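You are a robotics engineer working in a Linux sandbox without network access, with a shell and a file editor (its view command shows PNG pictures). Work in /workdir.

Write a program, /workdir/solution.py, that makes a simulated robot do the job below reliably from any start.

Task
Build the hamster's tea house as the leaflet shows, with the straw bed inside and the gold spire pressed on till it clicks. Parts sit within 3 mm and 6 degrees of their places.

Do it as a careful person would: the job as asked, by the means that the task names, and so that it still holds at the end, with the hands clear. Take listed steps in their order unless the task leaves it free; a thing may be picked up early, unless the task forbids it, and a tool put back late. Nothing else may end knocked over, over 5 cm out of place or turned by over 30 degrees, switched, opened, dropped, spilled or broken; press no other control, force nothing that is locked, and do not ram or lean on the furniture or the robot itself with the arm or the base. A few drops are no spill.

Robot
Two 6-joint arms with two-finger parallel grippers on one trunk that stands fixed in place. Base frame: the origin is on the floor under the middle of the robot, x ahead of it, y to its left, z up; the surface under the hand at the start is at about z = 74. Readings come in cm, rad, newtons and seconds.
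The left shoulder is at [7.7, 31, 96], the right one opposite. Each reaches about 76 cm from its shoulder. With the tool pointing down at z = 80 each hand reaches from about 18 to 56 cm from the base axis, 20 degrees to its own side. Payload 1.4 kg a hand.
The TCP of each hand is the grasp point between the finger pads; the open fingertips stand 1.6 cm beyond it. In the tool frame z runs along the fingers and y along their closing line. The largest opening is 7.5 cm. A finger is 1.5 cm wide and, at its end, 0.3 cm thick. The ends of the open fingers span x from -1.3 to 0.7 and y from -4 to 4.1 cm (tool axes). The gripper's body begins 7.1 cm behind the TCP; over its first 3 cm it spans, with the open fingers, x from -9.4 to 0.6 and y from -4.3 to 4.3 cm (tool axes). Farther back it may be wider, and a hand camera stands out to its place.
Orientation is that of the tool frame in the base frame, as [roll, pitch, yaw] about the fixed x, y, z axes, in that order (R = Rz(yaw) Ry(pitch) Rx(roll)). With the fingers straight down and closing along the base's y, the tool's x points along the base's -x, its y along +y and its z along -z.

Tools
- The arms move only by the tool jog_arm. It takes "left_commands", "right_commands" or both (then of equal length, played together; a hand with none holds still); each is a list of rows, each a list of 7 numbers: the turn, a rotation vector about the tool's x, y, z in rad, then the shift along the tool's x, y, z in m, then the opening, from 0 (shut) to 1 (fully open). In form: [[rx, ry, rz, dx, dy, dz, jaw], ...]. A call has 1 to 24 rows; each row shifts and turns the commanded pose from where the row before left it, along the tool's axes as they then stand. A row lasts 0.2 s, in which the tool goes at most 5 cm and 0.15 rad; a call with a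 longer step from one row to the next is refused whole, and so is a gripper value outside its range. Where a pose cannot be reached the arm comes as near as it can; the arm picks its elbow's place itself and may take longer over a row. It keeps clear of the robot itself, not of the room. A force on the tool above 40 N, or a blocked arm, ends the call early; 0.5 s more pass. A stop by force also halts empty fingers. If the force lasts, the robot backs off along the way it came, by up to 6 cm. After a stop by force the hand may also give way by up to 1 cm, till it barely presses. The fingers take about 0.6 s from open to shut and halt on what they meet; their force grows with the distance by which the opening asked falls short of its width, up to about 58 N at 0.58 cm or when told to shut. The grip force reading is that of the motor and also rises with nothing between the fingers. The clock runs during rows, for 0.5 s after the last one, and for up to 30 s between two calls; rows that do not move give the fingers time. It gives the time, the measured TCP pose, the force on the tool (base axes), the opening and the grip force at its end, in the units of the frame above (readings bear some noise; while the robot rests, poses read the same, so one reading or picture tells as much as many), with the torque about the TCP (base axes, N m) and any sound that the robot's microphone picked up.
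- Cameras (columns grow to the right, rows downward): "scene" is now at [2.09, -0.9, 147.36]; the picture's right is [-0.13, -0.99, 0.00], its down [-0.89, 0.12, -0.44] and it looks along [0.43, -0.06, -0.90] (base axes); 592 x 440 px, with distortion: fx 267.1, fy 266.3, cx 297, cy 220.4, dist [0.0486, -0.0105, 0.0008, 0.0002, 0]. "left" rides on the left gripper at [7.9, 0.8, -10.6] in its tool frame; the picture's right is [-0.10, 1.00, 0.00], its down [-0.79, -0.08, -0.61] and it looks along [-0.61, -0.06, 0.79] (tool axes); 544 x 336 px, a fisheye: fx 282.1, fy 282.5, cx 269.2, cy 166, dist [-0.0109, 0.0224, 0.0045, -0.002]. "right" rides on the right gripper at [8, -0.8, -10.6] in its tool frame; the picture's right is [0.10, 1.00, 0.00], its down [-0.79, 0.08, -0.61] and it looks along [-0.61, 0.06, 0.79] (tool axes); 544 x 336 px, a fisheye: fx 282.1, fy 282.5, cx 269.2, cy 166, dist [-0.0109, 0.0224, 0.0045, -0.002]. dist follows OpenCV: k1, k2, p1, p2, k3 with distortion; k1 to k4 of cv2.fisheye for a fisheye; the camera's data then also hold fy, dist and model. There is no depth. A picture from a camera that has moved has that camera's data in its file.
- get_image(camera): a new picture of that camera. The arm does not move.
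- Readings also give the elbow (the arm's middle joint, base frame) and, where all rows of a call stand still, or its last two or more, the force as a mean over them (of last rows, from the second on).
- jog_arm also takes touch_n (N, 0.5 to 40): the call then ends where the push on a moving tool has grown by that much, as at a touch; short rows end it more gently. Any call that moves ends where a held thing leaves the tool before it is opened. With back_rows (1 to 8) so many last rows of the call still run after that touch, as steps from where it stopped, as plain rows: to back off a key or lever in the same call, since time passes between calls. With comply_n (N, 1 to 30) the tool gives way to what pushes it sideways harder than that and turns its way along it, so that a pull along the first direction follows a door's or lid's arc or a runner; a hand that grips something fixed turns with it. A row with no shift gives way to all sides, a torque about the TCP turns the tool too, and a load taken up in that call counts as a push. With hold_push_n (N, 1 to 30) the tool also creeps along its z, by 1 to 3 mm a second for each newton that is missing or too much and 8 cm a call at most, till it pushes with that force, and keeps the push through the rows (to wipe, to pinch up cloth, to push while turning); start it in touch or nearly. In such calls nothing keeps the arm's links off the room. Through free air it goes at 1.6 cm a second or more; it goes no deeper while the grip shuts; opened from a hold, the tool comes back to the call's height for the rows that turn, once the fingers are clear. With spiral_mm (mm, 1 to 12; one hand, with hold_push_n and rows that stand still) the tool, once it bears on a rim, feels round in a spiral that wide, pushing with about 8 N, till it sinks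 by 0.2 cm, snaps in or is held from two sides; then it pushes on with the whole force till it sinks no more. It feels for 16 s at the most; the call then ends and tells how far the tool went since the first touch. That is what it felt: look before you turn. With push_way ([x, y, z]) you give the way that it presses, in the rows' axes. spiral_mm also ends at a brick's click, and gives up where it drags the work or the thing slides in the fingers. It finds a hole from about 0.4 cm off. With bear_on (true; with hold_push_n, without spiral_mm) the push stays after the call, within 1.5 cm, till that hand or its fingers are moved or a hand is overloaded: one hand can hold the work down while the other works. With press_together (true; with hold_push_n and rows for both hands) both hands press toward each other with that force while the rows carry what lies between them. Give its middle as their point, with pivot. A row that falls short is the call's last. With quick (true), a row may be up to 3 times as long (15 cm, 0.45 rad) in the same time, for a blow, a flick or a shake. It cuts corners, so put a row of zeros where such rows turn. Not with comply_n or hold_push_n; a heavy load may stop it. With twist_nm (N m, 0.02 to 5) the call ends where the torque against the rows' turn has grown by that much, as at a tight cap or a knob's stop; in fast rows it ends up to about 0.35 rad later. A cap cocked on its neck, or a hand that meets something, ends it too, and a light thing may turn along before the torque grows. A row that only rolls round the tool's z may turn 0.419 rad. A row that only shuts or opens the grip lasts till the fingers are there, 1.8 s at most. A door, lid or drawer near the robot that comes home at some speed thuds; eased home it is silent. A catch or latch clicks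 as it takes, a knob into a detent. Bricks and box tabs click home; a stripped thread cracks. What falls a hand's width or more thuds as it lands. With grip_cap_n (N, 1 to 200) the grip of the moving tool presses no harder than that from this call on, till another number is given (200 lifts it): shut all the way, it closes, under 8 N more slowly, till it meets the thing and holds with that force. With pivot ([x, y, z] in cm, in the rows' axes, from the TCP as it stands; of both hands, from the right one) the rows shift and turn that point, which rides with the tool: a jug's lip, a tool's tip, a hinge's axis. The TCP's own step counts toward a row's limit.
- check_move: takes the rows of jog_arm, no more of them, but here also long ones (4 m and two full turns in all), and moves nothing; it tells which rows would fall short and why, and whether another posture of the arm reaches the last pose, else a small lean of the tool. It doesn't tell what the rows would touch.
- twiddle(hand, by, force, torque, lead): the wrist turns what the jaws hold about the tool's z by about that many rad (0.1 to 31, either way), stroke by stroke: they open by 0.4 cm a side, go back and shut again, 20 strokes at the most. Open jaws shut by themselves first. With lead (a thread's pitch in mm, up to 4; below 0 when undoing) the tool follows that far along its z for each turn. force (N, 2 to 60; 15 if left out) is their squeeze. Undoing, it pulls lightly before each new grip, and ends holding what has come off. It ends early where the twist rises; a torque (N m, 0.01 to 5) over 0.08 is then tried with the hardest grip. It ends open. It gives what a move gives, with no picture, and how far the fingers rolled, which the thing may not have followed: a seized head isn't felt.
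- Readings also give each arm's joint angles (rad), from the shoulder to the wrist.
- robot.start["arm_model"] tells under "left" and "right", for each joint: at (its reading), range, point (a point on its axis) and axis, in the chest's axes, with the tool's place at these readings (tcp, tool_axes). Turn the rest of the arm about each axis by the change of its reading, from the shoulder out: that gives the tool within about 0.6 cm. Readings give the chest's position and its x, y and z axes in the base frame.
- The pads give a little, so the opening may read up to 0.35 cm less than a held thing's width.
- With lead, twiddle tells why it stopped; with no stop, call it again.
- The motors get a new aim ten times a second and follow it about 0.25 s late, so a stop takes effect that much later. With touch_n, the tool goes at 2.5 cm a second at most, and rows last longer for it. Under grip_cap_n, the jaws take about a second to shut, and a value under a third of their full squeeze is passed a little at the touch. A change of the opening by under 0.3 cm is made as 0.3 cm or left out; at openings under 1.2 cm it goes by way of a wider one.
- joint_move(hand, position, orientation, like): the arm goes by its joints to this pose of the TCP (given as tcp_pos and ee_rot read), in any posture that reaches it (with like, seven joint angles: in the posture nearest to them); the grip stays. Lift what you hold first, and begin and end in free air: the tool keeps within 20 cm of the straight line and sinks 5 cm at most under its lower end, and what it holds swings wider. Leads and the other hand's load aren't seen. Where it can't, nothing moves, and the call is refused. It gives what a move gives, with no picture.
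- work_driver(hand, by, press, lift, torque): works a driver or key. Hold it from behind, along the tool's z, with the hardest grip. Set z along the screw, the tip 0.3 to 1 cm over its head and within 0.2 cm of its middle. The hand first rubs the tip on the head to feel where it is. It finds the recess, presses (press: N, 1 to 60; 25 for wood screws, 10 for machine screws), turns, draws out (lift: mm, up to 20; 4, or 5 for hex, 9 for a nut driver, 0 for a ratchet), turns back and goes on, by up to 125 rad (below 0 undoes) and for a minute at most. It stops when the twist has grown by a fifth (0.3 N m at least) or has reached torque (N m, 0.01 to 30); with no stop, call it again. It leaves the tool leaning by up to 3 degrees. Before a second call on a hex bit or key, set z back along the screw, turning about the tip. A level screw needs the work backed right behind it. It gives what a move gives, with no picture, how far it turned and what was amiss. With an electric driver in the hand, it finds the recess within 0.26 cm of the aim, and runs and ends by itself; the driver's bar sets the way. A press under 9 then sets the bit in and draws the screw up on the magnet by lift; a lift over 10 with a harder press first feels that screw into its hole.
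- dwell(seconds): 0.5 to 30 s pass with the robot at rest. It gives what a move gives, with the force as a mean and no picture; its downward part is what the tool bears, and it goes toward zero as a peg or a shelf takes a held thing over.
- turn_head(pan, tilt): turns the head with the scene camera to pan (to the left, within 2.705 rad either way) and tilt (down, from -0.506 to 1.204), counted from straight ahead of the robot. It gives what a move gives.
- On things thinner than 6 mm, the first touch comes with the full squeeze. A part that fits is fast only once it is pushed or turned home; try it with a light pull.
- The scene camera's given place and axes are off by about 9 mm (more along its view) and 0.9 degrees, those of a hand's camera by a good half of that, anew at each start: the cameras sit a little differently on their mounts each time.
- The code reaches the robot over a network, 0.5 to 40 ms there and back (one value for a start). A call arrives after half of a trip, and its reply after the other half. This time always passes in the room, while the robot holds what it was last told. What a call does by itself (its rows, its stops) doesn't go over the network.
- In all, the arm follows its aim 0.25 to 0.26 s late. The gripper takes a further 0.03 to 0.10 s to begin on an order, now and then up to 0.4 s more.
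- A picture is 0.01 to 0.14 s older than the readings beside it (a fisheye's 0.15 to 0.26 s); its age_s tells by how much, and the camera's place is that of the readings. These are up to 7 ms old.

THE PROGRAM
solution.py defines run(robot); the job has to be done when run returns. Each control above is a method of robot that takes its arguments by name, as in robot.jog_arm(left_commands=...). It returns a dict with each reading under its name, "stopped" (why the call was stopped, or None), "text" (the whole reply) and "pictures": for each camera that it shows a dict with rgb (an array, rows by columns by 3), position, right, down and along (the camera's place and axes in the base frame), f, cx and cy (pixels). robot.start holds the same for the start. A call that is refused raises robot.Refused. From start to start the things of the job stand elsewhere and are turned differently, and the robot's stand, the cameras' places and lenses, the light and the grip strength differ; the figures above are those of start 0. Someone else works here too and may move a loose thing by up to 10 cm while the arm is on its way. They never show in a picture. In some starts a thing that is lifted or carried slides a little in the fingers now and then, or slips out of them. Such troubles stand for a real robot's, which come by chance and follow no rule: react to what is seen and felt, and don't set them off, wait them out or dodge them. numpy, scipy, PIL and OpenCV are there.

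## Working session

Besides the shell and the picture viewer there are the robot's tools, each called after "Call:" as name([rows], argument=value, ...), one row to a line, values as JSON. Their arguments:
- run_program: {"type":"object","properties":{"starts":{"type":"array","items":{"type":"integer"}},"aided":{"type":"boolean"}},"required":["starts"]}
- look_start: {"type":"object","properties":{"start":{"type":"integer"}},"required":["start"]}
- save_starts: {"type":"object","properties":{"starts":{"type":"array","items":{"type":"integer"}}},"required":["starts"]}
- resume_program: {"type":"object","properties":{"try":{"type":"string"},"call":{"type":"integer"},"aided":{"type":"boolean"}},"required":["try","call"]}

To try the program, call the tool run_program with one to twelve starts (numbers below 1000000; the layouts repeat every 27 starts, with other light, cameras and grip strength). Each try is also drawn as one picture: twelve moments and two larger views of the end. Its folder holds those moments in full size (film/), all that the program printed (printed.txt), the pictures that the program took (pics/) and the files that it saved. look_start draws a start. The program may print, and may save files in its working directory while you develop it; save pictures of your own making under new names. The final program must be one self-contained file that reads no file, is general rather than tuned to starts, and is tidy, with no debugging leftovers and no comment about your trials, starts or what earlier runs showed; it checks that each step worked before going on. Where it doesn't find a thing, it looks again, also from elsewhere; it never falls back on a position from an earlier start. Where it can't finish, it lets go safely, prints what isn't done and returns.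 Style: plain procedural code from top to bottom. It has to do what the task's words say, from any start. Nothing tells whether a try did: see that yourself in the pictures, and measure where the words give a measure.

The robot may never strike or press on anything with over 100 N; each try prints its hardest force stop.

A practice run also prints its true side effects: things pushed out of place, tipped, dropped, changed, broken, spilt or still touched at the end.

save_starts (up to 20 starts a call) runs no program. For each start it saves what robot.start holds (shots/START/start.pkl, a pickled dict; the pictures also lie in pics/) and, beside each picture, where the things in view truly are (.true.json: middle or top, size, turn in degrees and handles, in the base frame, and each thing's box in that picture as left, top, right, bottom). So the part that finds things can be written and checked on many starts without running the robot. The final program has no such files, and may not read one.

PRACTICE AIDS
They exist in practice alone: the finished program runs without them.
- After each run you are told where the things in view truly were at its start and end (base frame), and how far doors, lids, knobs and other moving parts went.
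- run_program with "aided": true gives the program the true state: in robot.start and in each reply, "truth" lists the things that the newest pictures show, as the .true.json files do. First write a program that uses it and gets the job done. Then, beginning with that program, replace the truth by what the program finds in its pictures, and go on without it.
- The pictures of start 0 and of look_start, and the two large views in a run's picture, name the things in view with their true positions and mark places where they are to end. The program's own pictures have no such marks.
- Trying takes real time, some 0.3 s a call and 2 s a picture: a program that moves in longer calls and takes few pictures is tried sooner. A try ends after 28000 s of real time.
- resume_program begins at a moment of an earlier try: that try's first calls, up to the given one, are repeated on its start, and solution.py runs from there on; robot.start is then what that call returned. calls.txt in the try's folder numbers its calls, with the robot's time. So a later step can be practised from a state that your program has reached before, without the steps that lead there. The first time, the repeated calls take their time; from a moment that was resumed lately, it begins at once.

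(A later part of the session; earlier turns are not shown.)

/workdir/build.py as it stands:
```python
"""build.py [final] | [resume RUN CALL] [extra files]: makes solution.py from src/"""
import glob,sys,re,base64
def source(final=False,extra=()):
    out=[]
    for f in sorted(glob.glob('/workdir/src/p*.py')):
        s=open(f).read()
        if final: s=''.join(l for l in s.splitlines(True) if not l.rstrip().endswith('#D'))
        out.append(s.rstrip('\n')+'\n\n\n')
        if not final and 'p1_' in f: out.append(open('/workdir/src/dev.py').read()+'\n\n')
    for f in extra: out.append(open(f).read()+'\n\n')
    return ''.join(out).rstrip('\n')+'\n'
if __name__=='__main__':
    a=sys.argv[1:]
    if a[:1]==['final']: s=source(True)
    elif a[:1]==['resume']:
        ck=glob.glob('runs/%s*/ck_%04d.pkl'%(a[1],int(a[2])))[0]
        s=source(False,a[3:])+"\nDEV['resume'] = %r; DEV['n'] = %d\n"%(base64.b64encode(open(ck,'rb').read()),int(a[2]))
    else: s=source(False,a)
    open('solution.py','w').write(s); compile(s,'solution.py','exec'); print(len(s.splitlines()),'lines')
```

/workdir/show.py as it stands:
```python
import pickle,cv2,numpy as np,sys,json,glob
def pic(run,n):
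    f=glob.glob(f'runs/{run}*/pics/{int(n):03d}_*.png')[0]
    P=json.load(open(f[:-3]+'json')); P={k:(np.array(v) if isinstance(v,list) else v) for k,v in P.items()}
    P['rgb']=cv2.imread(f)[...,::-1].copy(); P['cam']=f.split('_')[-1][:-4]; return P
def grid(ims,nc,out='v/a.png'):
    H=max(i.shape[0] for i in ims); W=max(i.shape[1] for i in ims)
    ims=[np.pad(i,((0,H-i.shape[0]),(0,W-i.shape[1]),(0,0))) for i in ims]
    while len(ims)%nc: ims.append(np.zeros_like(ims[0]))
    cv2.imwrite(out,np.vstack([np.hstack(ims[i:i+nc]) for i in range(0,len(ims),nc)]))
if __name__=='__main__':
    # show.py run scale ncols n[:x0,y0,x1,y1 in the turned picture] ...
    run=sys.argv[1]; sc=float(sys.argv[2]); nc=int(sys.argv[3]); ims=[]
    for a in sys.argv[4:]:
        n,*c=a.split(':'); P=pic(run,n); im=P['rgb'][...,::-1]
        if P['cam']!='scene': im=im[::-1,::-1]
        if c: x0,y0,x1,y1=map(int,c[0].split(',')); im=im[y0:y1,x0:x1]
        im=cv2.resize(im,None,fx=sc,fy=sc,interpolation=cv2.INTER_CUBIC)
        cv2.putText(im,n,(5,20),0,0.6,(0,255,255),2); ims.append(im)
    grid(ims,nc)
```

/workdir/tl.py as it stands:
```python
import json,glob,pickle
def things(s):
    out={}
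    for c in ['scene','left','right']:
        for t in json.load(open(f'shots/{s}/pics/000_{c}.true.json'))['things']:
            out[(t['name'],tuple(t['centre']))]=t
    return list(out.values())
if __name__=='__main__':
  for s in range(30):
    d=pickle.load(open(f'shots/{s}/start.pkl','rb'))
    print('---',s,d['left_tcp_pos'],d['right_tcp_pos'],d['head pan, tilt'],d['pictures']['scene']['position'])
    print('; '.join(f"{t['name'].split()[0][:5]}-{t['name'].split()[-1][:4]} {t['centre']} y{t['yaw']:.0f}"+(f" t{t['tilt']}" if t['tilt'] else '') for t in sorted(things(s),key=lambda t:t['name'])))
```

```bash
cd /workdir && cat src/p8_place.py
```

```text
# ---------------------------------------------------------------- putting in place

SHOULDER = np.eye(6)[1]
STIFFNESS = np.array([80, 80, 80, 10, 10, 10]) * 100.0  # N cm per rad


def over(arm, seat, height=0.0):
    """The tool's pose that has the held part at this height over the seat."""
    return chain(lifted(seat, height), undo((arm['held']['R'], arm['held']['t'])))


def lead_point(arm):
    """The point of the held part that meets the seat first, in the tool's frame."""
    return arm['held']['R'] @ arm['held']['kind']['entry'] + arm['held']['t']


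def height_over(arm, seat):
    return -difference(over(arm, seat), world(arm['tool']), lead_point(arm))[2]


def seat_for(arm, seats):
    """The seat that is easiest to reach with the part as it is held, or None."""
    part = arm['held']
    costs = [strain(arm, over(arm, seat), seat[2] + HOVER) + 0.8 * seat[3] for seat in seats]
    for k in np.argsort(costs)[:40]:
        there = node(*seats[k][:2], part['model'])
        if costs[k] < np.inf and finger_room(arm, over(arm, seats[k]), there, arm['width'], obstacles(part))[0] < np.inf:
            return seats[k]
    return None


def watch(arm, seat):
    """Brings the other hand to where its camera sees the held part go into the seat, across the holder's own view."""
    part, watcher = arm['held'], other(arm)
    sort = part['kind']
    if watcher['held'] is not None:
        return [arm]
    poses = [over(arm, seat, height) for height in (0, seat[2] + HOVER)]
    entry = seat[1] + sort['entry'] + seat[2] * Z
    points = entry + np.array([[x, y, z] for x in SIGNS for y in SIGNS for z in (0.3, 1.5)]) * [sort['span'], sort['span'], 1]
    pose = viewpoint(watcher, points, obstacles(part) + arm['fingers'] + arm['body'], (24, 28, 33, 39, 46, 53),
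                     (35, 25, 45, 55, 15, 5), entry - world(arm['eye'])[1], [joints_for(arm, pose)[0] for pose in poses])
    log('watch', pose and show(pose))  #D
    if pose is None:
        return [arm]
    travel(watcher, pose)
    if watcher['gap'] < 6:
        set_jaws(watcher, 7.5)
    return [arm, watcher]


def look_at_load(arms, scale):
    """Finds how the part sits between the pads, where it may have slid or swivelled."""
    part = arms[0]['held']
    spread = leeway((0.2, 0.04, 0.2), (0.8, 2 if part['kind'] is SPIRE else 4, 3 if part['kind'] is TOP_ROOF else 0.8))
    return look(arms, part, scale * spread, Z, 4 + 8 * scale)[0]


def on_arc(arm, seat, height):
    """The tool's pose at a height over a seat's mouth, on the arc by which the shoulder alone lowers the part into it."""
    q = joints_for(arm, over(arm, seat, seat[2] - 0.05))[0]
    rate = difference(tool_pose(arm, q + 1e-3 * SHOULDER), tool_pose(arm, q), lead_point(arm))[2] * 1e3
    return tool_pose(arm, q + (height + 0.05) / rate * SHOULDER)


def line_up(arms, seat, height, coarse):
    """Brings the held part to a height over its seat's mouth, as the cameras see it."""
    arm = arms[0]
    slack = np.array([0.09 if coarse else 0.06, 0.2, 1.0, np.clip(4 / arm['held']['kind']['span'], 0.6, 2)])
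    for turn in range(6):
        goal, point = over(arm, seat, seat[2] + height) if coarse else on_arc(arm, seat, height), lead_point(arm)
        log('line up', coarse, turn, difference(goal, world(arm['tool']), point) * [1, 1, 1, 57, 57, 57])  #D
        if turn and not joint_step(arm, goal, point, 1.5 * slack).any():
            return
        if joints_for(arm, over(arm, seat, seat[2] + height))[1] < 0.2:
            raise Trouble('the seat is out of reach with this grip')
        if turn == 0 and height_over(arm, seat) > seat[2] + height + 1:
            glide(arm, lifted(goal, 0.3), 0.8)
        trim(arm, goal, point, slack * [1, 1, 1.3, 1] if turn else slack * [1.6, 1, 0.7, 1])
        look_at_load(arms, 0.4)
    if np.linalg.norm(difference(goal, world(arm['tool']), lead_point(arm))[:2]) > 0.4:
        raise Trouble('the %s cannot be lined up' % arm['held']['kind']['name'])


def lower(arm, seat):
    """Lets the held part down, by small taps till it has entered the seat or they fail, and then with a light push.
    Gives the height at which it has come to rest."""
    point, stick = lead_point(arm), arm['stick'].copy()
    stalled, least = 0, np.inf
    while stalled < 9:
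        height = height_over(arm, seat)
        stalled, least = stalled + 1 if height > least - 0.03 else 0, min(least, height)
        log('  lower', height, difference(over(arm, seat), world(arm['tool']), point) * [1, 1, 1, 57, 57, 57], 'F', S['reply'][arm['name'] + '_contact_force'])  #D
        if height < 0.03:
            break
        if height > seat[2] - 0.25:
            step = joint_step(arm, on_arc(arm, seat, height - seat[2] - 0.14), point, (0.09, 0.05, 2, 2))
            if stalled < 4:
                tap(arm, step)
            else:
                nudge(arm, step + 0.004 * SHOULDER, 2.0)
        else:
            goal = over(arm, seat, max(height - (0.35 if height > seat[2] - 0.8 or height < 1 else 0.8), -0.15))
            nudge(arm, joint_step(arm, goal, point, (0.15, 0.1, 1.5, 1.5)), 2.0)
    arm['stick'] = stick
    return height


def clicked():
    return 'snap' in S['heard'] or 'click' in S['heard']


def unhand(arm):
    """Opens the fingers where they are."""
    part, arm['held'] = arm['held'], None
    rest(arm)
    if part is not None:
        attach(part, None)
    set_jaws(arm, max(arm['gap'], arm['width']) + 1.2)


def grip_firmly(arm):
    """Grips a part that stands in its seat anew, if the hold is weak or so low that the fingers would bear on its base."""
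    part = arm['held']
    R, t = world(part)
    lowest = ((hand_points(arm, arm['q'], arm['gap'])[0] - t) @ R[:, 2]).min()
    log('lowest', lowest, S['reply'][arm['name'] + '_grip_force'])  #D
    if lowest < 0.2 or S['reply'][arm['name'] + '_grip_force'] < 42:
        unhand(arm)
        trim(arm, lifted(world(arm['tool']), max(0.55 - lowest, 0)), FINGER_END * Z, (0.08, 0.1, 2, 2))
        attach(part, arm['tool'])
        arm['held'] = part
        set_jaws(arm, 0, grip_cap_n=FULL_GRIP)
        log('gap', arm['gap'], 'force', S['reply'][arm['name'] + '_grip_force'])  #D


def press(arm, seat):
    """Pushes the held part straight down, harder and harder, till it clicks or more gives way than the arm's own play."""
    part = arm['held']
    stood = world(part)
    grip_firmly(arm)
    for force in range(4, 36, 2):
        give = -force * joint_slopes(arm, lead_point(arm))[2] / STIFFNESS
        if (clicked() or height_over(arm, seat) < -0.7 - 0.04 * force
                or not command(arm, [arm['q'] + give + np.clip(give, -FRICTION, FRICTION)] * 2)):
            break
        log('  press', force, height_over(arm, seat), difference(over(arm, seat), world(arm['tool']), lead_point(arm)) * [1, 1, 1, 57, 57, 57], 'F', S['reply'][arm['name'] + '_contact_force'], clicked())  #D
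    rest(arm)
    if height_over(arm, seat) < 0:
        part['R'], part['t'] = chain(undo(world(arm['tool'])), (stood[0], np.r_[stood[1][:2], seat[1][2]]))


def insert(arms, seat):
    """Lines the held part up and lowers it. Where it catches on the rim, it is lifted and tried a little to the side."""
    arm, S['heard'], mouth = arms[0], '', seat[2]
    pins = arm['held']['kind']['pins'] * (mouth > 1)
    for aside in [np.zeros(3)] * 2 + list(lathe((0.08, 0), n=6)[[0, 3, 1, 4, 2, 5]]):
        aimed = (seat[0], seat[1] + aside, mouth, seat[3])
        if pins:
            line_up(arms, aimed, pins + 0.4, True)
        line_up(arms, aimed, 0.45, False)
        lower(arm, aimed)
        look_at_load(arms, 0.4)
        height = height_over(arm, seat)
        log('lowered', height, difference(seat, world(arm['held'])) * [1, 1, 1, 57, 57, 57])  #D
        for _ in range(2 if arm['held']['kind'] is SPIRE and height < seat[2] - 0.12 else 0):
            if not clicked():
                press(arm, seat)
        if clicked() if arm['held']['kind'] is SPIRE else height < np.interp(seat[2], (0.3, 1, 7), (0.18, 0.35, 0.7)):
            return
        mouth = np.clip(height, seat[2], seat[2] + 0.3)
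        rise(arm, max(mouth + pins + 1 - height, 0.5), 0.5)
        anchor(arm)
        look_at_load(arms, 1)
    raise Trouble('the %s does not go in' % arm['held']['kind']['name'])


def let_go(arm):
    unhand(arm)
    rise(arm, 4, 0.8)


def set_down(arm, seat):
    """Puts the held part on the mat."""
    part = arm['held']
    look_at_load([arm], 1)
    glide(arm, over(arm, seat, 0.8), 0.8)
    trim(arm, over(arm, seat, 0.5), lead_point(arm), (0.3, 0.2, 1.5, 3))
    lower(arm, seat)
    let_go(arm)
    expect_level(part)
    if not recheck(arm, part, True):
        raise Trouble('the %s has rolled away' % part['kind']['name'])


def leans(views, post):
    """Whether a post has been forced aside."""
    upright = dict(post)
    plain = fit_widening(post, views, [post], leeway(0.03, 0.3), post['t'], 4, 3, (1,))
    post.update(upright)
    tilted = fit_widening(post, views, [post], leeway(0.03, (2.5, 2.5, 0.5)), post['t'], 14, 3, (1,))
    lean = degrees_between(post['R'][:, 2], Z)
    log('  leans', plain, tilted, lean)  #D
    post.update(upright)
    return lean > 2.8 and tilted > max(plain + 0.1, 0.35)


def sits(arms, part, seat):
    """Whether the cameras see a part in its place, and not stuck on its way down."""
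    home = part['R'], part['t'] = lifted(seat, -seat[3])
    views, share = look(arms, part, leeway(0.1, 1.2), home[1])
    for height in np.arange(seat[3], 0.3, -0.4):
        best, part['R'], part['t'] = dict(part), *lifted(home, height)
        stuck = fit_widening(part, views, [part], leeway(0.12, 1.2), part['t'], 6, 3, (1,))
        log('  stuck at', height, stuck, part['t'][2] - home[1][2])  #D
        if stuck > max(share + 0.1, 0.6):
            share = stuck
        else:
            part.update(best)
    if seat[3] and share < 0.6:  # of a wall that is down in its grooves only the top edge shows, and that may be faint
        part.update(R=home[0], t=home[1], sunk=True)
        share, part['sunk'] = fit_widening(part, views, [part], leeway(0.06, 0.6), home[1], 6, 3, (1,)), False
    miss = difference(home, world(part))
    log('placed', share, miss * [1, 1, 1, 57, 57, 57])  #D
    part['fixed'] = share > 0.3
    if seat[3] and any(leans(views, post) for post in S['parts']['posts'] if np.linalg.norm(post['t'] - home[1]) < 6):
        raise Trouble('the wall has jammed between its posts')
    return share > 0.3 and np.linalg.norm(miss[:3]) < 0.28 and np.degrees(np.linalg.norm(miss[3:])) < 4


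def stays(arms, part, seat):
    """Whether a part that has been let go sits in its place, as the hands see it from where they are or from elsewhere."""
    if sits(arms, part, seat):
        return True
    top = seat[1] + (part['model']['hi'][:, 2].max() - seat[3]) * Z
    for slopes in ((50, 40, 60), (25, 35, 15)):
        arm = eye_on(part, top, slopes, seat[0][:, 1])
        if arm is not None and sits([arm], part, seat):
            return True
    return False


def place(arm, seat, base):
    """Takes the held part to a seat, which is on the board or on a base, and sees that it stays there."""
    part = arm['held']
    travel(arm, over(arm, seat, seat[2] + HOVER))
    if not seat[2]:
        return set_down(arm, seat)
    arms = watch(arm, seat)
    views = look_at_load(arms, 1)
    if base is not None:
        on_base = chain(undo(world(base)), seat)
        fit_widening(base, views, [base], leeway((0.1, 0.1, 0.05), (0.5, 0.5, 1)), base['t'], 6, 3, (1,))
        seat = (*chain(world(base), on_base), *seat[2:])
    try:
        insert(arms, seat)
    except Trouble:
        if holding(arm):  # otherwise the part may yet have dropped into its seat
            raise
    let_go(arm)
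    if not stays(arms, part, seat):
        raise Trouble('the %s has not stayed in its place' % part['kind']['name'])
    if part['kind'] is SPIRE and not clicked():
        raise Trouble('the spire has not clicked')
```

```bash
cd /workdir && cat src/p9_job.py src/dev.py; cat x2.py; cat lim.py; cat sm.sh lg.sh
```

```text
# ---------------------------------------------------------------- the job

def new_part(sort, at=None):
    """A part in its holder, or one that has yet to be found."""
    part = node(t=(0, 0, -50) if at is None else at, model=sort['model'])
    part.update(kind=sort, fixed=at is not None, lost=at is None, built=False, failures=[])
    S['things'].append(part)
    return part


def set_board(board):
    """Takes the board's pose in the robot's frame into each arm's faults."""
    R, t = undo(board)
    S['backdrop'] = [node(R, t, CHEST)]  # what could be mistaken for parts
    for arm in S['arms']:
        arm['fault'][0], arm['fault'][6:9] = rotv(R)[2], R @ arm['foot'] + t - arm['foot']
    take_readings(S['reply'])


def set_up(robot):
    S.update(robot=robot, reply=robot.start, heard='', gain={}, scene=node(), room=[node(model=TABLE), node(model=ROOM_WALL)],
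             arms=[new_arm(robot.start, 'left', 1), new_arm(robot.start, 'right', -1)],
             things=[dict(node(model=model), fixed=True) for model in (board_model(), floor_model())])
    S['parts'] = dict(
        bed=[new_part(BED)], posts=[new_part(POST, at) for at in POST_HOLDERS],
        paper=[new_part(LONG_WALL, PAPER_HOLDER)], doorway=[new_part(LONG_WALL, DOOR_HOLDER)],
        windows=[new_part(SHORT_WALL, at) for at in WINDOW_HOLDERS], railings=[new_part(RAIL, at) for at in RAIL_HOLDERS],
        wide_roof=[new_part(WIDE_ROOF)], storey=[new_part(STOREY)], top_roof=[new_part(TOP_ROOF)], spire=[new_part(SPIRE)])
    set_board((np.eye(3), np.array([45, 0, MAT_HEIGHT])))


def survey():
    """Finds the board and tells the hands where they are."""
    first = [make_view(S['robot'].start['pictures'][arm['name']], arm['name'], arm['eye']) for arm in S['arms']]
    for arm in S['arms']:
        anchor(arm)
        set_jaws(arm, 7.5)
        if not follow(arm, paced(straight(arm, world(arm['tool']), parked(arm)), 3.5)):
            raise Trouble('the %s arm was stopped' % arm['name'])
    for pan, tilt in ((0, 1.05), (0.3, 0.9), (-0.3, 0.9), (0, 0.7)):
        S['robot'].turn_head(pan=pan, tilt=tilt)
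        S['robot'].dwell(seconds=0.5)
        board = find_board(S['robot'].get_image(camera='scene')['pictures']['scene'])
        if board is not None:
            break
    else:
        raise Trouble('the mat with the kit is not to be seen')
    set_board(board)
    find_leaflet(scene_view())
    for arm, start_view in zip(S['arms'], first):
        for y in (4, 14, -4):
            travel(arm, viewpoint(arm, np.array([[0, y * arm['side'], DECK]]), [], (32, 35), (70, 60, 50)))
            rest(arm, 3)
            if calibrate(arm, [start_view, take_view(arm['name'], arm['eye'])]) > 0.6 and look([arm])[0][0]['share'] > 0.3:
                break
        else:
            raise Trouble('the %s hand does not recognise the board' % arm['name'])
        park(arm)


def take_stock():
    """Notes where the loose parts lie. What the head's camera does not show plainly, a hand's camera looks for."""
    view, loose = scene_view(), [S['parts'][name][0] for name in ('wide_roof', 'top_roof', 'storey', 'bed', 'spire')]
    unsure = [part for part in loose if not spot(view, part, 0.6)]
    snap([view], outline(view, sights(), S['things'], 3), 'scene')  #D
    for part in unsure:
        try:
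            locate(part)
        except Trouble as trouble:
            print('Left for later:', trouble)


def steps():
    """The leaflet's steps: a part, what it goes on (the board if nothing is named), its turn and place on that, and how deep."""
    parts = S['parts']
    todo = [(parts['bed'][0], None, 0, (MIDDLE, 0, DECK), 0.3)]
    todo += [(post, None, 0, at, 1.0) for post, at in zip(parts['posts'], POST_HOLES)]
    todo += [(wall, None, np.pi / 2, (MIDDLE, y, DECK), 7.2) for wall, y in zip(parts['windows'], (-SIDE, SIDE))]
    todo += [(parts['doorway'][0], None, 0, (FRONT, 0, DECK), 7.2), (parts['paper'][0], None, 0, (BACK, 0, DECK), 7.2)]
    todo += [(rail, None, 0, (VERANDA, y, 0.2), 1.0) for rail, y in zip(parts['railings'], (5, -5))]
    return todo + [(parts['wide_roof'][0], None, 0, (MIDDLE, 0, DECK + 6.55), 1.0),
                   (parts['storey'][0], parts['wide_roof'][0], 0, (0, 0, 1.2), 1.7),
                   (parts['top_roof'][0], parts['storey'][0], 0, (0, 0, 2.8), 0.8),
                   (parts['spire'][0], parts['top_roof'][0], 0, (0, 0, 4.2), 0.9)]


def resting_places(part):
    return [seat for _, seats in stations(part)[:100] for seat in seats]


def recover():
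    """After a step has gone wrong: draws the hands up, and gives up a part that is no longer between the fingers."""
    for arm in S['arms']:
        part = arm['held']
        if part is not None and holding(arm):
            rise(arm, 2, 0.8)
        elif part is not None or arm['jaw'] == 0:
            let_go(arm)
            if part is not None and np.linalg.norm((part['t'] - part['from'][1])[:2]) < 1:
                part['R'], part['t'], part['fixed'] = part['from']
            elif part is not None:
                (part['R'], part['t']), part['lost'] = on_mat(part['kind'], part['R'], part['t'] * [1, 1, 0]), True


def put_back(part):
    """Returns to its holder what has been held aside for a part."""
    for arm in S['arms']:
        if arm['held'] is not None and arm['held'] is not part:
            bring(arm['held'], arm['held']['holder'])


def bring(part, seats, base=None):
    """Brings a part to one of the seats, by way of others where it has to be gripped anew."""
    setbacks, upset = 0, False
    for _ in range(14):
        try:
            if upset:
                recover()
                upset = False
            arm = next((arm for arm in S['arms'] if arm['held'] is part), None)
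            if arm is None:
                put_back(part)
                arm = pick(part, seats)
            else:
                look_at_load([arm], 1)
                seat = None if setbacks in (3, 6) else seat_for(arm, seats)
                arm['bound'] = seat or seat_for(arm, resting_places(part)) or arm['bound']
            arrived = any(np.array_equal(arm['bound'][1], seat[1]) for seat in seats)
            place(arm, arm['bound'], base if arrived else None)
            part['failures'] = []
            if arrived:
                break
        except Trouble as trouble:
            log('TROUBLE', trouble)  #D
            setbacks, upset = setbacks + 1, True
            if setbacks > 7:
                raise
    else:
        raise Trouble('the %s cannot be brought to its place' % part['kind']['name'])
    put_back(part)


def lay_down(arm):
    """Lets go of a part safely: in a holder or on a free spot if one can be reached, else on what lies under it."""
    part = arm['held']
    seat = seat_for(arm, resting_places(part))
    try:
        if seat is not None:
            place(arm, seat, None)
    except Trouble:
        recover()
    if arm['held'] is not None:
        R, t = world(part)
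        points = part['kind']['skin'] @ R.T + t
        air = (points[:, 2] - ground(t, 2 * part['kind']['radius'], obstacles(part))(points)).min()
        glide(arm, lifted(world(arm['tool']), 0.2 - air), 0.8)
        let_go(arm)


def empty_hands():
    for arm in S['arms']:
        if arm['held'] is not None:
            lay_down(arm)


def clear_the_way(part, later):
    """Moves a loose part to a free place now, if the house, the mat or the later parts will be in the way of gripping it."""
    things, S['things'] = S['things'], S['things'][:2] + [node(model=HOUSE)] + later
    hemmed_in = not part['lost'] and any_grip(part, 16) is None
    S['things'] = things
    log('hemmed in', part['kind']['name'], hemmed_in)  #D
    try:
        if hemmed_in and resting_places(part):
            bring(part, resting_places(part))
    except Trouble as trouble:
        print('Left for later:', trouble)
        recover()
        empty_hands()


def install(part, base, yaw, at, depth):
    """A wall is let go before it is quite down. It slides the rest of the way, and only if it runs in both grooves."""
    pose = chain(world(base or node()), (rz(yaw), np.array(at, float)))
    drops = (2, 3, 4.5) if depth > 5 else (0,)
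    bring(part, [seat for drop in drops for seat in seats_at(part['kind'], pose, depth, drop)], base)
    part['built'] = True


def withdraw():
    """Leaves both hands empty and clear of the work."""
    for action in (recover, empty_hands, lambda: park(S['arms'][0]), lambda: park(S['arms'][1])):
        try:
            action()
        except (Trouble, S['robot'].Refused) as trouble:
            print('While withdrawing:', trouble)


def run(robot):
    robot = Recorder(robot)  #D
    cv2.setNumThreads(1)
    set_up(robot)
    try:
        survey()
        take_stock()
        checkpoint('surveyed')  #D
        late = [step[0] for step in steps()[-3:]]
        for k in (2, 1, 0):
            clear_the_way(late[k], late[k + 1:])
        for step in steps():
            S['next'] = sum(step[0]['built'] for step in steps()); checkpoint('step %d %s' % (S['next'], step[0]['kind']['name']))  #D
            install(*step)
        print('The tea house is built.')
    except (Trouble, robot.Refused) as trouble:
        log(traceback.format_exc())  #D
        print('Stopped: %s. Not in place: %s.' % (trouble, ', '.join(step[0]['kind']['name'] for step in steps() if not step[0]['built'])))
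    withdraw()
    view = scene_view(); snap([view], outline(view, sights(), S['things'], 3), 'end'); checkpoint('end')  #D


# ---- development aids (never in the final file)
import time, pickle, io, base64, os, traceback
np.set_printoptions(precision=2, suppress=True, linewidth=200)
DEV = dict(n=0, rec=[], t=0, t0=time.time(), cpu0=time.process_time(), out=None, snaps=True, dir='.')
def log(*a):
    if DEV['out'] is None: DEV['out'] = open(os.path.join(DEV['dir'], 'log.txt'), 'w')
    DEV['out'].write('[%d] ' % DEV['n'] + ' '.join('%.2f' % x if isinstance(x, (float, np.floating)) else str(x) for x in a) + '\n'); DEV['out'].flush()
def _names():
    out = {}
    for k, v in globals().items():
        if k.isupper() and k not in ('S', 'DEV'):
                out[k] = v
                if 'model' in v: out[k + '.model'] = v['model']
            elif isinstance(v, list) and v and isinstance(v[0], dict):
                for i, w in enumerate(v): out['%s.%d' % (k, i)] = w
    return out
def dumps(x):
    ids = {id(v): k for k, v in _names().items()}
    class P(pickle.Pickler):
        def persistent_id(s, o): return ids.get(id(o))
    b = io.BytesIO(); P(b).dump(x); return b.getvalue()
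def loads(b):
    names = _names()
    class U(pickle.Unpickler):
        def persistent_load(s, k): return names[k]
    return U(io.BytesIO(b)).load()
def slim(r):
    r = {k: v for k, v in r.items() if k not in ('arm_model',)}
    r['pictures'] = {c: {k: v for k, v in p.items() if k != 'rgb'} for c, p in (r.get('pictures') or {}).items()}
    return r
def checkpoint(label):
    log('=====', label, 'robot t', DEV['t'], 'real', time.time() - DEV['t0'], 'cpu', time.process_time() - DEV['cpu0'])
    if DEV['snaps']:
        st = {k: v for k, v in S.items() if k not in ('robot', 'views')}; st['reply'] = slim(st['reply'])
        open(os.path.join(DEV['dir'], 'ck_%04d.pkl' % DEV['n']), 'wb').write(dumps(st))
        flush()
def flush():
    if DEV.get('looks'): pickle.dump(DEV['looks'], open(os.path.join(DEV['dir'], 'looks.pkl'), 'wb'))
    if DEV['rec']: pickle.dump(DEV['rec'], open(os.path.join(DEV['dir'], 'rec.pkl'), 'wb'))
class Recorder:
    def __init__(s, robot):
        s.r = robot; s.start = robot.start; s.Refused = robot.Refused
        DEV['rec'].append((DEV['n'], 'start', {}, slim(robot.start)))
    def __getattr__(s, name):
        def call(**k):
            DEV['n'] += 1
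            if time.time() - DEV['t0'] > DEV.get('limit', 3300): raise TimeoutError('dev limit')
            try: r = getattr(s.r, name)(**k)
            except s.Refused as e:
                DEV['rec'].append((DEV['n'], name, k, str(e))); log('REFUSED', name, e); raise
            DEV['rec'].append((DEV['n'], name, k, slim(r))); DEV['t'] = r.get('t', DEV['t'])
            if r.get('truth'): DEV['truth'] = r['truth']
            return r
        return call
def overlay(view, lines, job=0, sc=2):
    im = cv2.resize(np.clip(view['rgb'], 0, 255).astype('u1')[..., ::-1], None, fx=sc, fy=sc, interpolation=cv2.INTER_CUBIC)
    if lines is not None:
        for i in np.flatnonzero(lines['job'] == job) if 'job' in lines else range(len(lines['pixel'])):
            p = (lines['pixel'][i] + .5) * sc - .5
            c = (255, 255, 0) if 'met' not in lines else (0, 255, 0) if lines['met'][i] else (255, 0, 255) if lines['clear'][i] else (255, 100, 0)
            cv2.circle(im, (int(round(p[0] * 16)), int(round(p[1] * 16))), 14, c, -1, cv2.LINE_AA, 4)
    return im[::-1, ::-1].copy() if view['lens']['model'] == 'fisheye' else im
def snap(views, lines, label=''):
    if DEV['snaps']:
        DEV.setdefault('looks', []).append((DEV['n'], [world(v) for v in views], [(t['kind']['name'] if 'kind' in t else '', *world(t), t['parent'] is not None) for t in sights()], dict(S['gain'])))
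        for j, v in enumerate(views):
            cv2.imwrite(os.path.join(DEV['dir'], 'o_%04d_%s%d.jpg' % (DEV['n'], label, j)), overlay(v, lines, j), [1, 80])
def show(pose):
    return 't %s r %s' % (pose[1].round(2), np.degrees(rotv(pose[0])).round(1))
def run(robot):
    robot = Recorder(robot); cv2.setNumThreads(1)
    try:
        S.update(loads(base64.b64decode(DEV['resume']))); S['robot'] = robot; take_readings(robot.start)
        for p in S['things'][2:]:
            p['kind'] = {k['name']: k for k in (BED, POST, RAIL, WIDE_ROOF, STOREY, TOP_ROOF, SPIRE)}.get(p['kind']['name'], p['kind'])
        checkpoint('go')
        install(*steps()[0])
        for arm in S['arms']: park(arm)
    except Exception: log(traceback.format_exc()); print(traceback.format_exc()[-400:])
    checkpoint('end'); flush()
DEV['limit'] = 12000
#!/bin/bash
# sm.sh RUN : calls per step and troubles
for d in runs/$1*; do echo -n "${d##*start}: "; awk '/=====/{n=substr($1,2)+0; if(p!="") printf "%d%s ", n-p, (k>1?"(x" k ")":""); p=n; k=0} /\] lowered/{k++} /TROUBLE|STOP|REFUSED/{t=t "\n      " substr($0,1,110)} END{print "| real " r t} /===== end/{r=$(NF-2)}' $d/log.txt | head -${2:-8}; done
#!/bin/bash
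# lg.sh RUN from to [exclude pattern]
awk -F'[][]' -v a=$2 -v b=$3 '/^\[[0-9]+\]/{on=($2+0>=a && $2+0<=b)} on' runs/$1*/log.txt | grep -v "guess\|  camera\|${4:-  miss}" | sed 's/np.float64//g; s/array//g; s/  */ /g; s/\[ /[/g; s/ \]/]/g; s/[(),]//g' | cut -c1-${5:-170}
```

```bash
cd /workdir && cat r2.py r3.py r4.py; ls runs | tail -30; cat mkck.py; nproc; uptime
```

```text
from off import *
import re
def frozen(run,n,looks,rec):
    cks=sorted(int(f[-8:-4]) for f in glob.glob(rundir(run)+'/ck_*.pkl'))
    ck=max(c for c in cks if c<n)
    S.clear(); S.update(loads(open(rundir(run)+'/ck_%04d.pkl'%ck,'rb').read())); S['on_trial']=None
    L=[l for l in looks if l[0]==n][0]
    for th,(name,R,t,held) in zip(sights(),L[2]): th['R'],th['t'],th['parent']=R,t,None
    S['gain']=dict(L[3]); views=[]
    for k,pose in enumerate(L[1]):
        r=with_rgb(rec[n-len(L[1])+1+k][2]); c,p=list(r['pictures'].items())[0]
        v=make_view(p,c,None); v['R'],v['t']=pose; views.append(v)
    return views
if __name__=='__main__':
  for run in sys.argv[1:]:
    run=run.split('/')[-1]
    looks=pickle.load(open(rundir(run)+'/looks.pkl','rb')); rec=load_rec(run)
    txt=open(rundir(run)+'/log.txt').read().splitlines(); out=[]
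    for i,l in enumerate(txt):
        if ' placed ' in l and 'stuck at' in txt[i-1]:
            n=int(l[1:l.index(']')]); old=l.split()[2]
            views=frozen(run,n,looks,rec)
            part,_,yaw,at,_=steps()[S['next']]
            home=(rz(yaw),np.array(at,float)); part['fixed']=False
            res=[]
            for trial in (None,part):
                part['sunk']=trial is not None
                part['R'],part['t']=home
                share=fit_widening(part,views,[part],leeway(0.1,1.2),home[1],12,3,(1,))
                miss=difference(home,world(part)); st=[]; part['sunk']=False
                for h in np.arange(2,0.3,-0.4) if trial else ():
                    part['R'],part['t']=lifted(home,h); st.append(fit_widening(part,views,[part],leeway(0.12,1.2),part['t'],6,3,(1,)))
                res.append('%.2f'%share+(' (%.2f %.1f st %.2f)%s'%(np.linalg.norm(miss[:3]),np.degrees(np.linalg.norm(miss[3:])),max(st),' !!' if share<0.45 or max(st)>max(share+.1,.6) or np.linalg.norm(miss[:3])>.2 else '') if trial else ''))
            print(run,n,S['next'],len(views),old,*res,flush=True)
from r2 import *
for run in sys.argv[1:]:
    run=run.split('/')[-1]
    looks=pickle.load(open(rundir(run)+'/looks.pkl','rb')); rec=load_rec(run)
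    txt=open(rundir(run)+'/log.txt').read().splitlines(); out=[]
    for i,l in enumerate(txt):
        if ' placed ' in l and 'stuck at' in txt[i-1]:
            n=int(l[1:l.index(']')]); old=l.split()[2]
            if n>900: break
            views=frozen(run,n,looks,rec)
            part,_,yaw,at,_=steps()[S['next']]
            part['R'],part['t']=rz(yaw),np.array(at,float)
            res=[]
            for post in S['parts']['posts']:
                if np.linalg.norm(post['t']-part['t'])<6:
                    was=dict(post)
                    s0=fit_widening(post,views,[post],leeway(0.03,0.3),post['t'],4,3,(1,)); post.update(was)
                    s1=fit_widening(post,views,[post],leeway(0.03,(2.5,2.5,0.5)),post['t'],14,3,(1,))
                    tilt=degrees_between(post['R'][:,2],Z); post.update(was)
                    res.append('| %.2f %.2f tilt %.1f %s'%(s0,s1,tilt,'!!' if tilt>1.5 else ''))
            print(run,n,S['next'],len(views),old,*res,flush=True)
from off import *
import re
rows=[]
for d in sorted(glob.glob('runs/03[0-3]_*')+glob.glob('runs/042_*')):
    try: rec={n:(name,kw,r) for n,name,kw,r in pickle.load(open(d+'/rec.pkl','rb'))}
    except Exception: continue
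    step=None; cur=None
    for l in open(d+'/log.txt'):
        m=re.match(r'\[(\d+)\] (.*)',l)
        if not m: continue
        n,t=int(m[1]),m[2]
        if t.startswith('====='): step=t.split()[2:4]
        if t.startswith('plan'): arm=t.split()[1]; cost=float(t.split()[2]); lean=t.split()[6]
        if t.startswith('line up') and cur is None and n in rec:
            R,p=read_pose([rec[k][2] for k in range(n,n-6,-1) if rec[k][0]=='jog_arm'][0],arm); q,sp=inverse(R,p-np.array([6,30 if arm=='left' else -30,96])); cur=[n,q[2],sp]
        if cur and (t.startswith('lowered') or t.startswith('TROUBLE')):
            rows.append((cur[1],d[5:],step,arm,cost,lean,cur[0],n-cur[0],t[:14])); cur=None
rows.sort(key=lambda r:r[0])
print(len(rows))
for r in rows[:70]: print('%.2f'%r[0],*r[1:])
034_start273
034_start274
034_start275
034_start276
034_start277
034_start278
034_start279
034_start280
034_start281
035_start273
035_start276
035_start279
036_start273
037_start276
038_start276
039_start276
040_start276
041_start273
042_start297
042_start299
042_start300
042_start303
042_start306
042_start307
042_start313
042_start317
042_start318
042_start321
042_start322
042_start323
# mkck.py RUN CK STOP : replays from checkpoint CK to call STOP and saves the state as a checkpoint
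from off import *
run,ck,stop=sys.argv[1],int(sys.argv[2]),int(sys.argv[3])
r=restore(run,ck); r.rec={n:v for n,v in r.rec.items() if n<=stop}
try: nextstep()
except Diverged as e: print('ended',e)
st={k:v for k,v in S.items() if k not in('robot','views')}; st['reply']=slim(st['reply'])
open(rundir(run)+'/ck_%04d.pkl'%stop,'wb').write(dumps(st))
for a in S['arms']: print(a['name'],show(world(a['tool'])),a['held'] is not None and show(world(a['held'])))
2
 05:31:56 up 1 day,  5:08,  0 users,  load average: 0.36, 0.86, 0.70
```

```bash
cd /workdir && cat off.py
```

```text
import sys,pickle,glob,json,time
import build
exec(compile(build.source(),'sol','exec'))
from show import grid
cv2.setNumThreads(1)
DEV['dir']='/workdir/v'; DEV['snaps']=False
class Start:
    class Refused(Exception): pass
    def __init__(s,n): s.start=pickle.load(open(f'shots/{n}/start.pkl','rb'))
from tl import things as truth_things
def floor_of(s):
    T=truth_things(s)
    for t in T:
        if 'floor' in t['name']: return t['centre'][:2]
    for t in T:
        if 'doorway' in t['name']: return [round(t['centre'][0]+.8,1),round(t['centre'][1]-21.5,1)]
    for t in T:
        if 'paper' in t['name']: return [round(t['centre'][0]-5.2,1),round(t['centre'][1]-30,1)]
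    p=[t['centre'] for t in T if 'railing' in t['name']]
    return [round(max(c[0] for c in p)+2.5,1),round(p[0][1]+32.5,1)]
NAMES=dict(bed='straw',wide_roof='wide',storey='storey',top_roof='pointed',spire='spire')
def true_of(s,key):
    F=np.r_[floor_of(s),75.7]
    for t in truth_things(s):
        if NAMES[key] in t['name']: return np.array(t['centre'])-F,t['yaw'],t['tilt']
class Diverged(Exception): pass
def rundir(run): return sorted(glob.glob(f"/workdir/runs/{run}*"),key=len)[0]
def load_rec(run):
    d=rundir(run); rec=pickle.load(open(d+'/rec.pkl','rb'))
    files=sorted(glob.glob(d+'/pics/*.png'),key=lambda f:int(f.split('/')[-1].split('_')[0]))
    first=[f for f in files if f.split('/')[-1].startswith('000_')]; rest_=[f for f in files if f not in first]; k=0
    for n,name,kw,r in rec:
        if isinstance(r,dict):
            for c,p in r['pictures'].items():
                if name=='start': p['file']=([f for f in first if c in f.split('/')[-1]] or [None])[0]
                elif k<len(rest_):
                    while k<len(rest_)-1 and not (c in rest_[k].split('/')[-1] and np.allclose(json.load(open(rest_[k][:-3]+'json'))['position'],p['position'])): k+=1
                    p['file']=rest_[k]; k+=1
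    return {n:(name,kw,r) for n,name,kw,r in rec}
def with_rgb(r):
    r=dict(r); r['pictures']={c:dict(p,rgb=cv2.imread(p['file'])[...,::-1].copy()) for c,p in r['pictures'].items() if p.get('file')}; return r
class Replay:
    class Refused(Exception): pass
    def __init__(s,run,n=0):
        s.rec=load_rec(run); s.start=with_rgb(s.rec[min(s.rec)][2]); DEV['n']=n
    def __getattr__(s,name):
        def call(**k):
            DEV['n']+=1
            if DEV['n'] not in s.rec or s.rec[DEV['n']][0]!=name: raise Diverged(DEV['n'],name)
            r=s.rec[DEV['n']][2]
            if isinstance(r,str): raise s.Refused(r)
            return with_rgb(r)
        return call
def restore(run,n):
    S.clear(); S.update(loads(open(rundir(run)+'/ck_%04d.pkl'%n,'rb').read())); S['robot']=Replay(run,n); return S['robot']
def view_at(n):
    """the picture of call n on the present state's camera"""
    r=with_rgb(S['robot'].rec[n][2]); c,p=list(r['pictures'].items())[0]
    return make_view(p,c,S['scene'] if c=='scene' else S['arms'][c=='right']['eye'])
import types
def replay(run,n,stop,fn):
    """replays fn from checkpoint n; gives (views,lines) of the snap at call `stop`"""
    restore(run,n); got={}
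    class Done(Exception): pass
    def sn(views,lines,label=''):
        if DEV['n']>=stop: got.update(views=views,lines=lines); raise Done
    g=globals(); old=g['snap']; g['snap']=sn
    try: fn()
    except Done: pass
    g['snap']=old
    return got['views'],got['lines']
def wire(im,view,things,sc,col=(0,255,255)):
    for th in things:
        R,t=world(th); m=th['model']
        for a,b in m['points'][m['edges']]:
            p=(project(view,np.linspace(a,b,6)@R.T+t)+.5)*sc-.5
            if view['lens']['model']=='fisheye': p=np.array(im.shape[1::-1])-1-p
            cv2.polylines(im,[np.round(p*16).astype('i4')],False,col,1,cv2.LINE_AA,4)
    return im
def nextstep(): install(*steps()[S['next']])
def pts(make,g): return np.vstack([c for c,_ in make(g)])
def bundle(G,jobs,free,keys,reach=4,sig=.3,spacing=3):
    allth={id(t):t for j in jobs for t in j[1]}.values()
    L=gather(jobs,free,reach,spacing); cols=np.zeros((len(L['job']),len(keys))); cache={}
    for j,(v,things,wanted) in enumerate(jobs):
        for k,th in enumerate(things):
            m=(L['job']==j)&(L['number']==k)
            if not m.any() or 'make' not in th: continue
            if id(th['make']) not in cache:
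                p0=pts(th['make'],G); cache[id(th['make'])]=[(pts(th['make'],{**G,key:G[key]+.01})-p0)/.01 for key in keys]
            e=th['model']['edges'][L['edge'][m]]; s=L['share'][m][:,None]; R=world(th)[0]
            for c,d in enumerate(cache[id(th['make'])]):
                if not d.any(): continue
                D=(d[e[:,0]]*(1-s)+d[e[:,1]]*s)@R.T
                cols[m,c]=((project(v,L['point'][m]+1e-3*D)-L['pixel'][m])*L['normal'][m]).sum(1)*1e3*sig
    L['slopes']=np.hstack([L['slopes'],cols])
    start=np.concatenate([t['step'] for t in free]+[np.zeros(len(keys))])
    step,firm=settle(L,start,np.zeros_like(start),(reach/2,reach/3,reach/3,reach/4))
    for k,t in enumerate(free): set_step(t,(start+step)[6*k:6*k+6])
    sd=np.sqrt(np.diag(np.linalg.inv(firm)))[6*len(free):]*sig
    for c,key in enumerate(keys): G[key]+=step[6*len(free)+c]*sig
    remake(G,allth)
    print('met',L['met'][L['clear']].mean().round(3),'rms',L['miss'][L['met']].std().round(3),' '.join('%s=%.2f(%.2f)'%(k,G[k],e) for k,e in zip(keys,sd)))
    return L
def remake(G,things):
    sh={}
    for th in things:
        if 'make' in th:
            if id(th['make']) not in sh: sh[id(th['make'])]=shape(th['make'](G))
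            th['model']=sh[id(th['make'])]
def collect(run,n,stop,fn=None):
    """replays from checkpoint n; gives frozen (n, views, things) of each look up to call `stop`"""
    restore(run,n); got=[]
    class Done(Exception): pass
    def sn(views,lines,label=''):
        th=[dict(node(*world(t),t['model']),kind=t.get('kind'),fixed=t.get('fixed'),held=t['parent'] is not None) for t in sights()]
        got.append((DEV['n'],[dict(node(*world(v)),lens=v['lens'],rgb=v['rgb'].astype('f2')) for v in views],th))
        if DEV['n']>=stop: raise Done
    g=globals(); old=g['snap']; g['snap']=sn
    try: (fn or nextstep)()
    except (Done,Diverged,Trouble) as e: print(run,n,'ended',DEV['n'],type(e).__name__,e)
    g['snap']=old
    return got
def thaw(v):
    v['rgb']=v['rgb'].astype('f4'); v['maps']=colour_maps(v['rgb']); return v
```

```bash
cd /workdir && sed -i 's/share=fit_widening(part,views,\[part\],leeway(0.1,1.2),home\[1\],12,3,(1,))/share=fit_widening(part,views,[part],leeway(0.06,0.6) if trial else leeway(0.1,1.2),home[1],6 if trial else 12,3,(1,))/' r2.py && (timeout 250 python3 r2.py 042_start318 | head -20) ; ./sm.sh 042 3
```

```text
042_start318 379 5 2 0.76 0.70 0.79 (0.03 0.5 st 0.65)
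042_start318 479 6 2 0.78 0.75 0.73 (0.03 0.6 st 0.70)
042_start318 535 7 2 0.84 0.84 0.68 (0.03 0.2 st 0.83) !!
042_start318 645 8 2 0.18 0.17 0.37 (0.03 0.3 st 0.39) !!
042_start318 652 8 1 0.44 0.07 0.48 (0.04 0.3 st 0.45)
042_start318 657 8 1 0.22 0.24 0.33 (0.03 0.1 st 0.25) !!
042_start318 853 8 2 0.15 0.13 0.40 (0.02 0.2 st 0.36) !!
042_start318 859 8 1 0.44 0.03 0.45 (0.01 0.2 st 0.45)
042_start318 864 8 1 0.23 0.24 0.36 (0.01 0.1 st 0.25) !!
042_start318 1024 8 2 0.22 0.22 0.43 (0.03 0.1 st 0.39) !!
042_start318 1031 8 1 0.44 0.04 0.45 (0.01 0.2 st 0.44)
042_start318 1036 8 1 0.00 0.00 0.33 (0.00 0.1 st 0.27) !!
042_start318 1255 8 2 0.18 0.17 0.37 (0.02 0.2 st 0.31) !!
042_start318 1261 8 1 0.44 0.03 0.45 (0.03 0.5 st 0.44) !!
042_start318 1266 8 1 0.24 0.23 0.27 (0.02 0.2 st 0.25) !!
042_start318 1399 8 2 0.25 0.13 0.35 (0.02 0.2 st 0.32) !!
042_start318 1405 8 1 0.43 0.05 0.48 (0.01 0.3 st 0.44)
042_start318 1410 8 1 0.00 0.00 0.35 (0.01 0.2 st 0.25) !!
042_start318 1594 8 2 0.23 0.17 0.34 (0.02 0.3 st 0.33) !!
042_start318 1600 8 1 0.46 0.04 0.45 (0.00 0.2 st 0.45)
297: 0 42 69 55 46 50 73 63 65 63 53 68 62 65 48 145 | real 2339.58
299: 0 71 62 43 49 59 62 62 57 316(x8) 70 56 102(x2) 52 52 131 | real 2955.35
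300: 0 60 50 48 54 44 72 56 72 70 54 65 56 43 50 117 | real 2464.35
      [959] STOP left stopped in row 2 (left hand): the arm was blocked; the commanded pose is now the measured one 
303: 0 236(x4) 105 45 51 51 51 60 73 50 633(x16) | real 3105.06
      [786] STOP right stopped in row 8 (right hand): the held thing left the tool; the commanded pose is now the me
      [787] TROUBLE the railing has slipped from the fingers
306: 0 42 110(x2) 121(x2) 52 47 56 68 74 396(x5) 142(x4) 55 2454(x64) | real 7604.03
      [223] TROUBLE the seat is out of reach with this grip
      [791] TROUBLE the wall cannot be lined up
307: 127 46 50 58 48 45 68 62 60 66 60 59 98(x2) 52 47 164 | real 2671.92
313: 0 45 48 45 44 40 56 59 59 67 59 61 43 54 47 106 | real 2131.32
317: 0 51 113(x2) 61 49 47 69 87 69 137(x3) 54 106(x2) 43 49 46 94 | real 2682.53
318: 0 53 60 53 57 49 69 100(x2) 56 1333(x25) | real 4222.82
      [657] TROUBLE the wall has not stayed in its place
      [864] TROUBLE the wall has not stayed in its place
321: 0 43 58 46 61 48 74 66 59 56 81(x2) 79(x2) 47 52 53 107 | real 2381.22
322: 0 52 50 68 42 41 75 54 55 61 56 200(x5) 51 58 46 216 | real 2795.44
323: 0 43 61 57 57 56 75 66 55 258(x5) 51 47 80 44 59 272 | real 3136.52Traceback (most recent call last):
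  File "/workdir/r2.py", line 34, in <module>
    print(run,n,S['next'],len(views),old,*res,flush=True)
    ~~~~~^^^^^^^^^^^^^^^^^^^^^^^^^^^^^^^^^^^^^^^^^^^^^^^^
BrokenPipeError: [Errno 32] Broken pipe
Exception ignored on flushing sys.stdout:
BrokenPipeError: [Errno 32] Broken pipe
```

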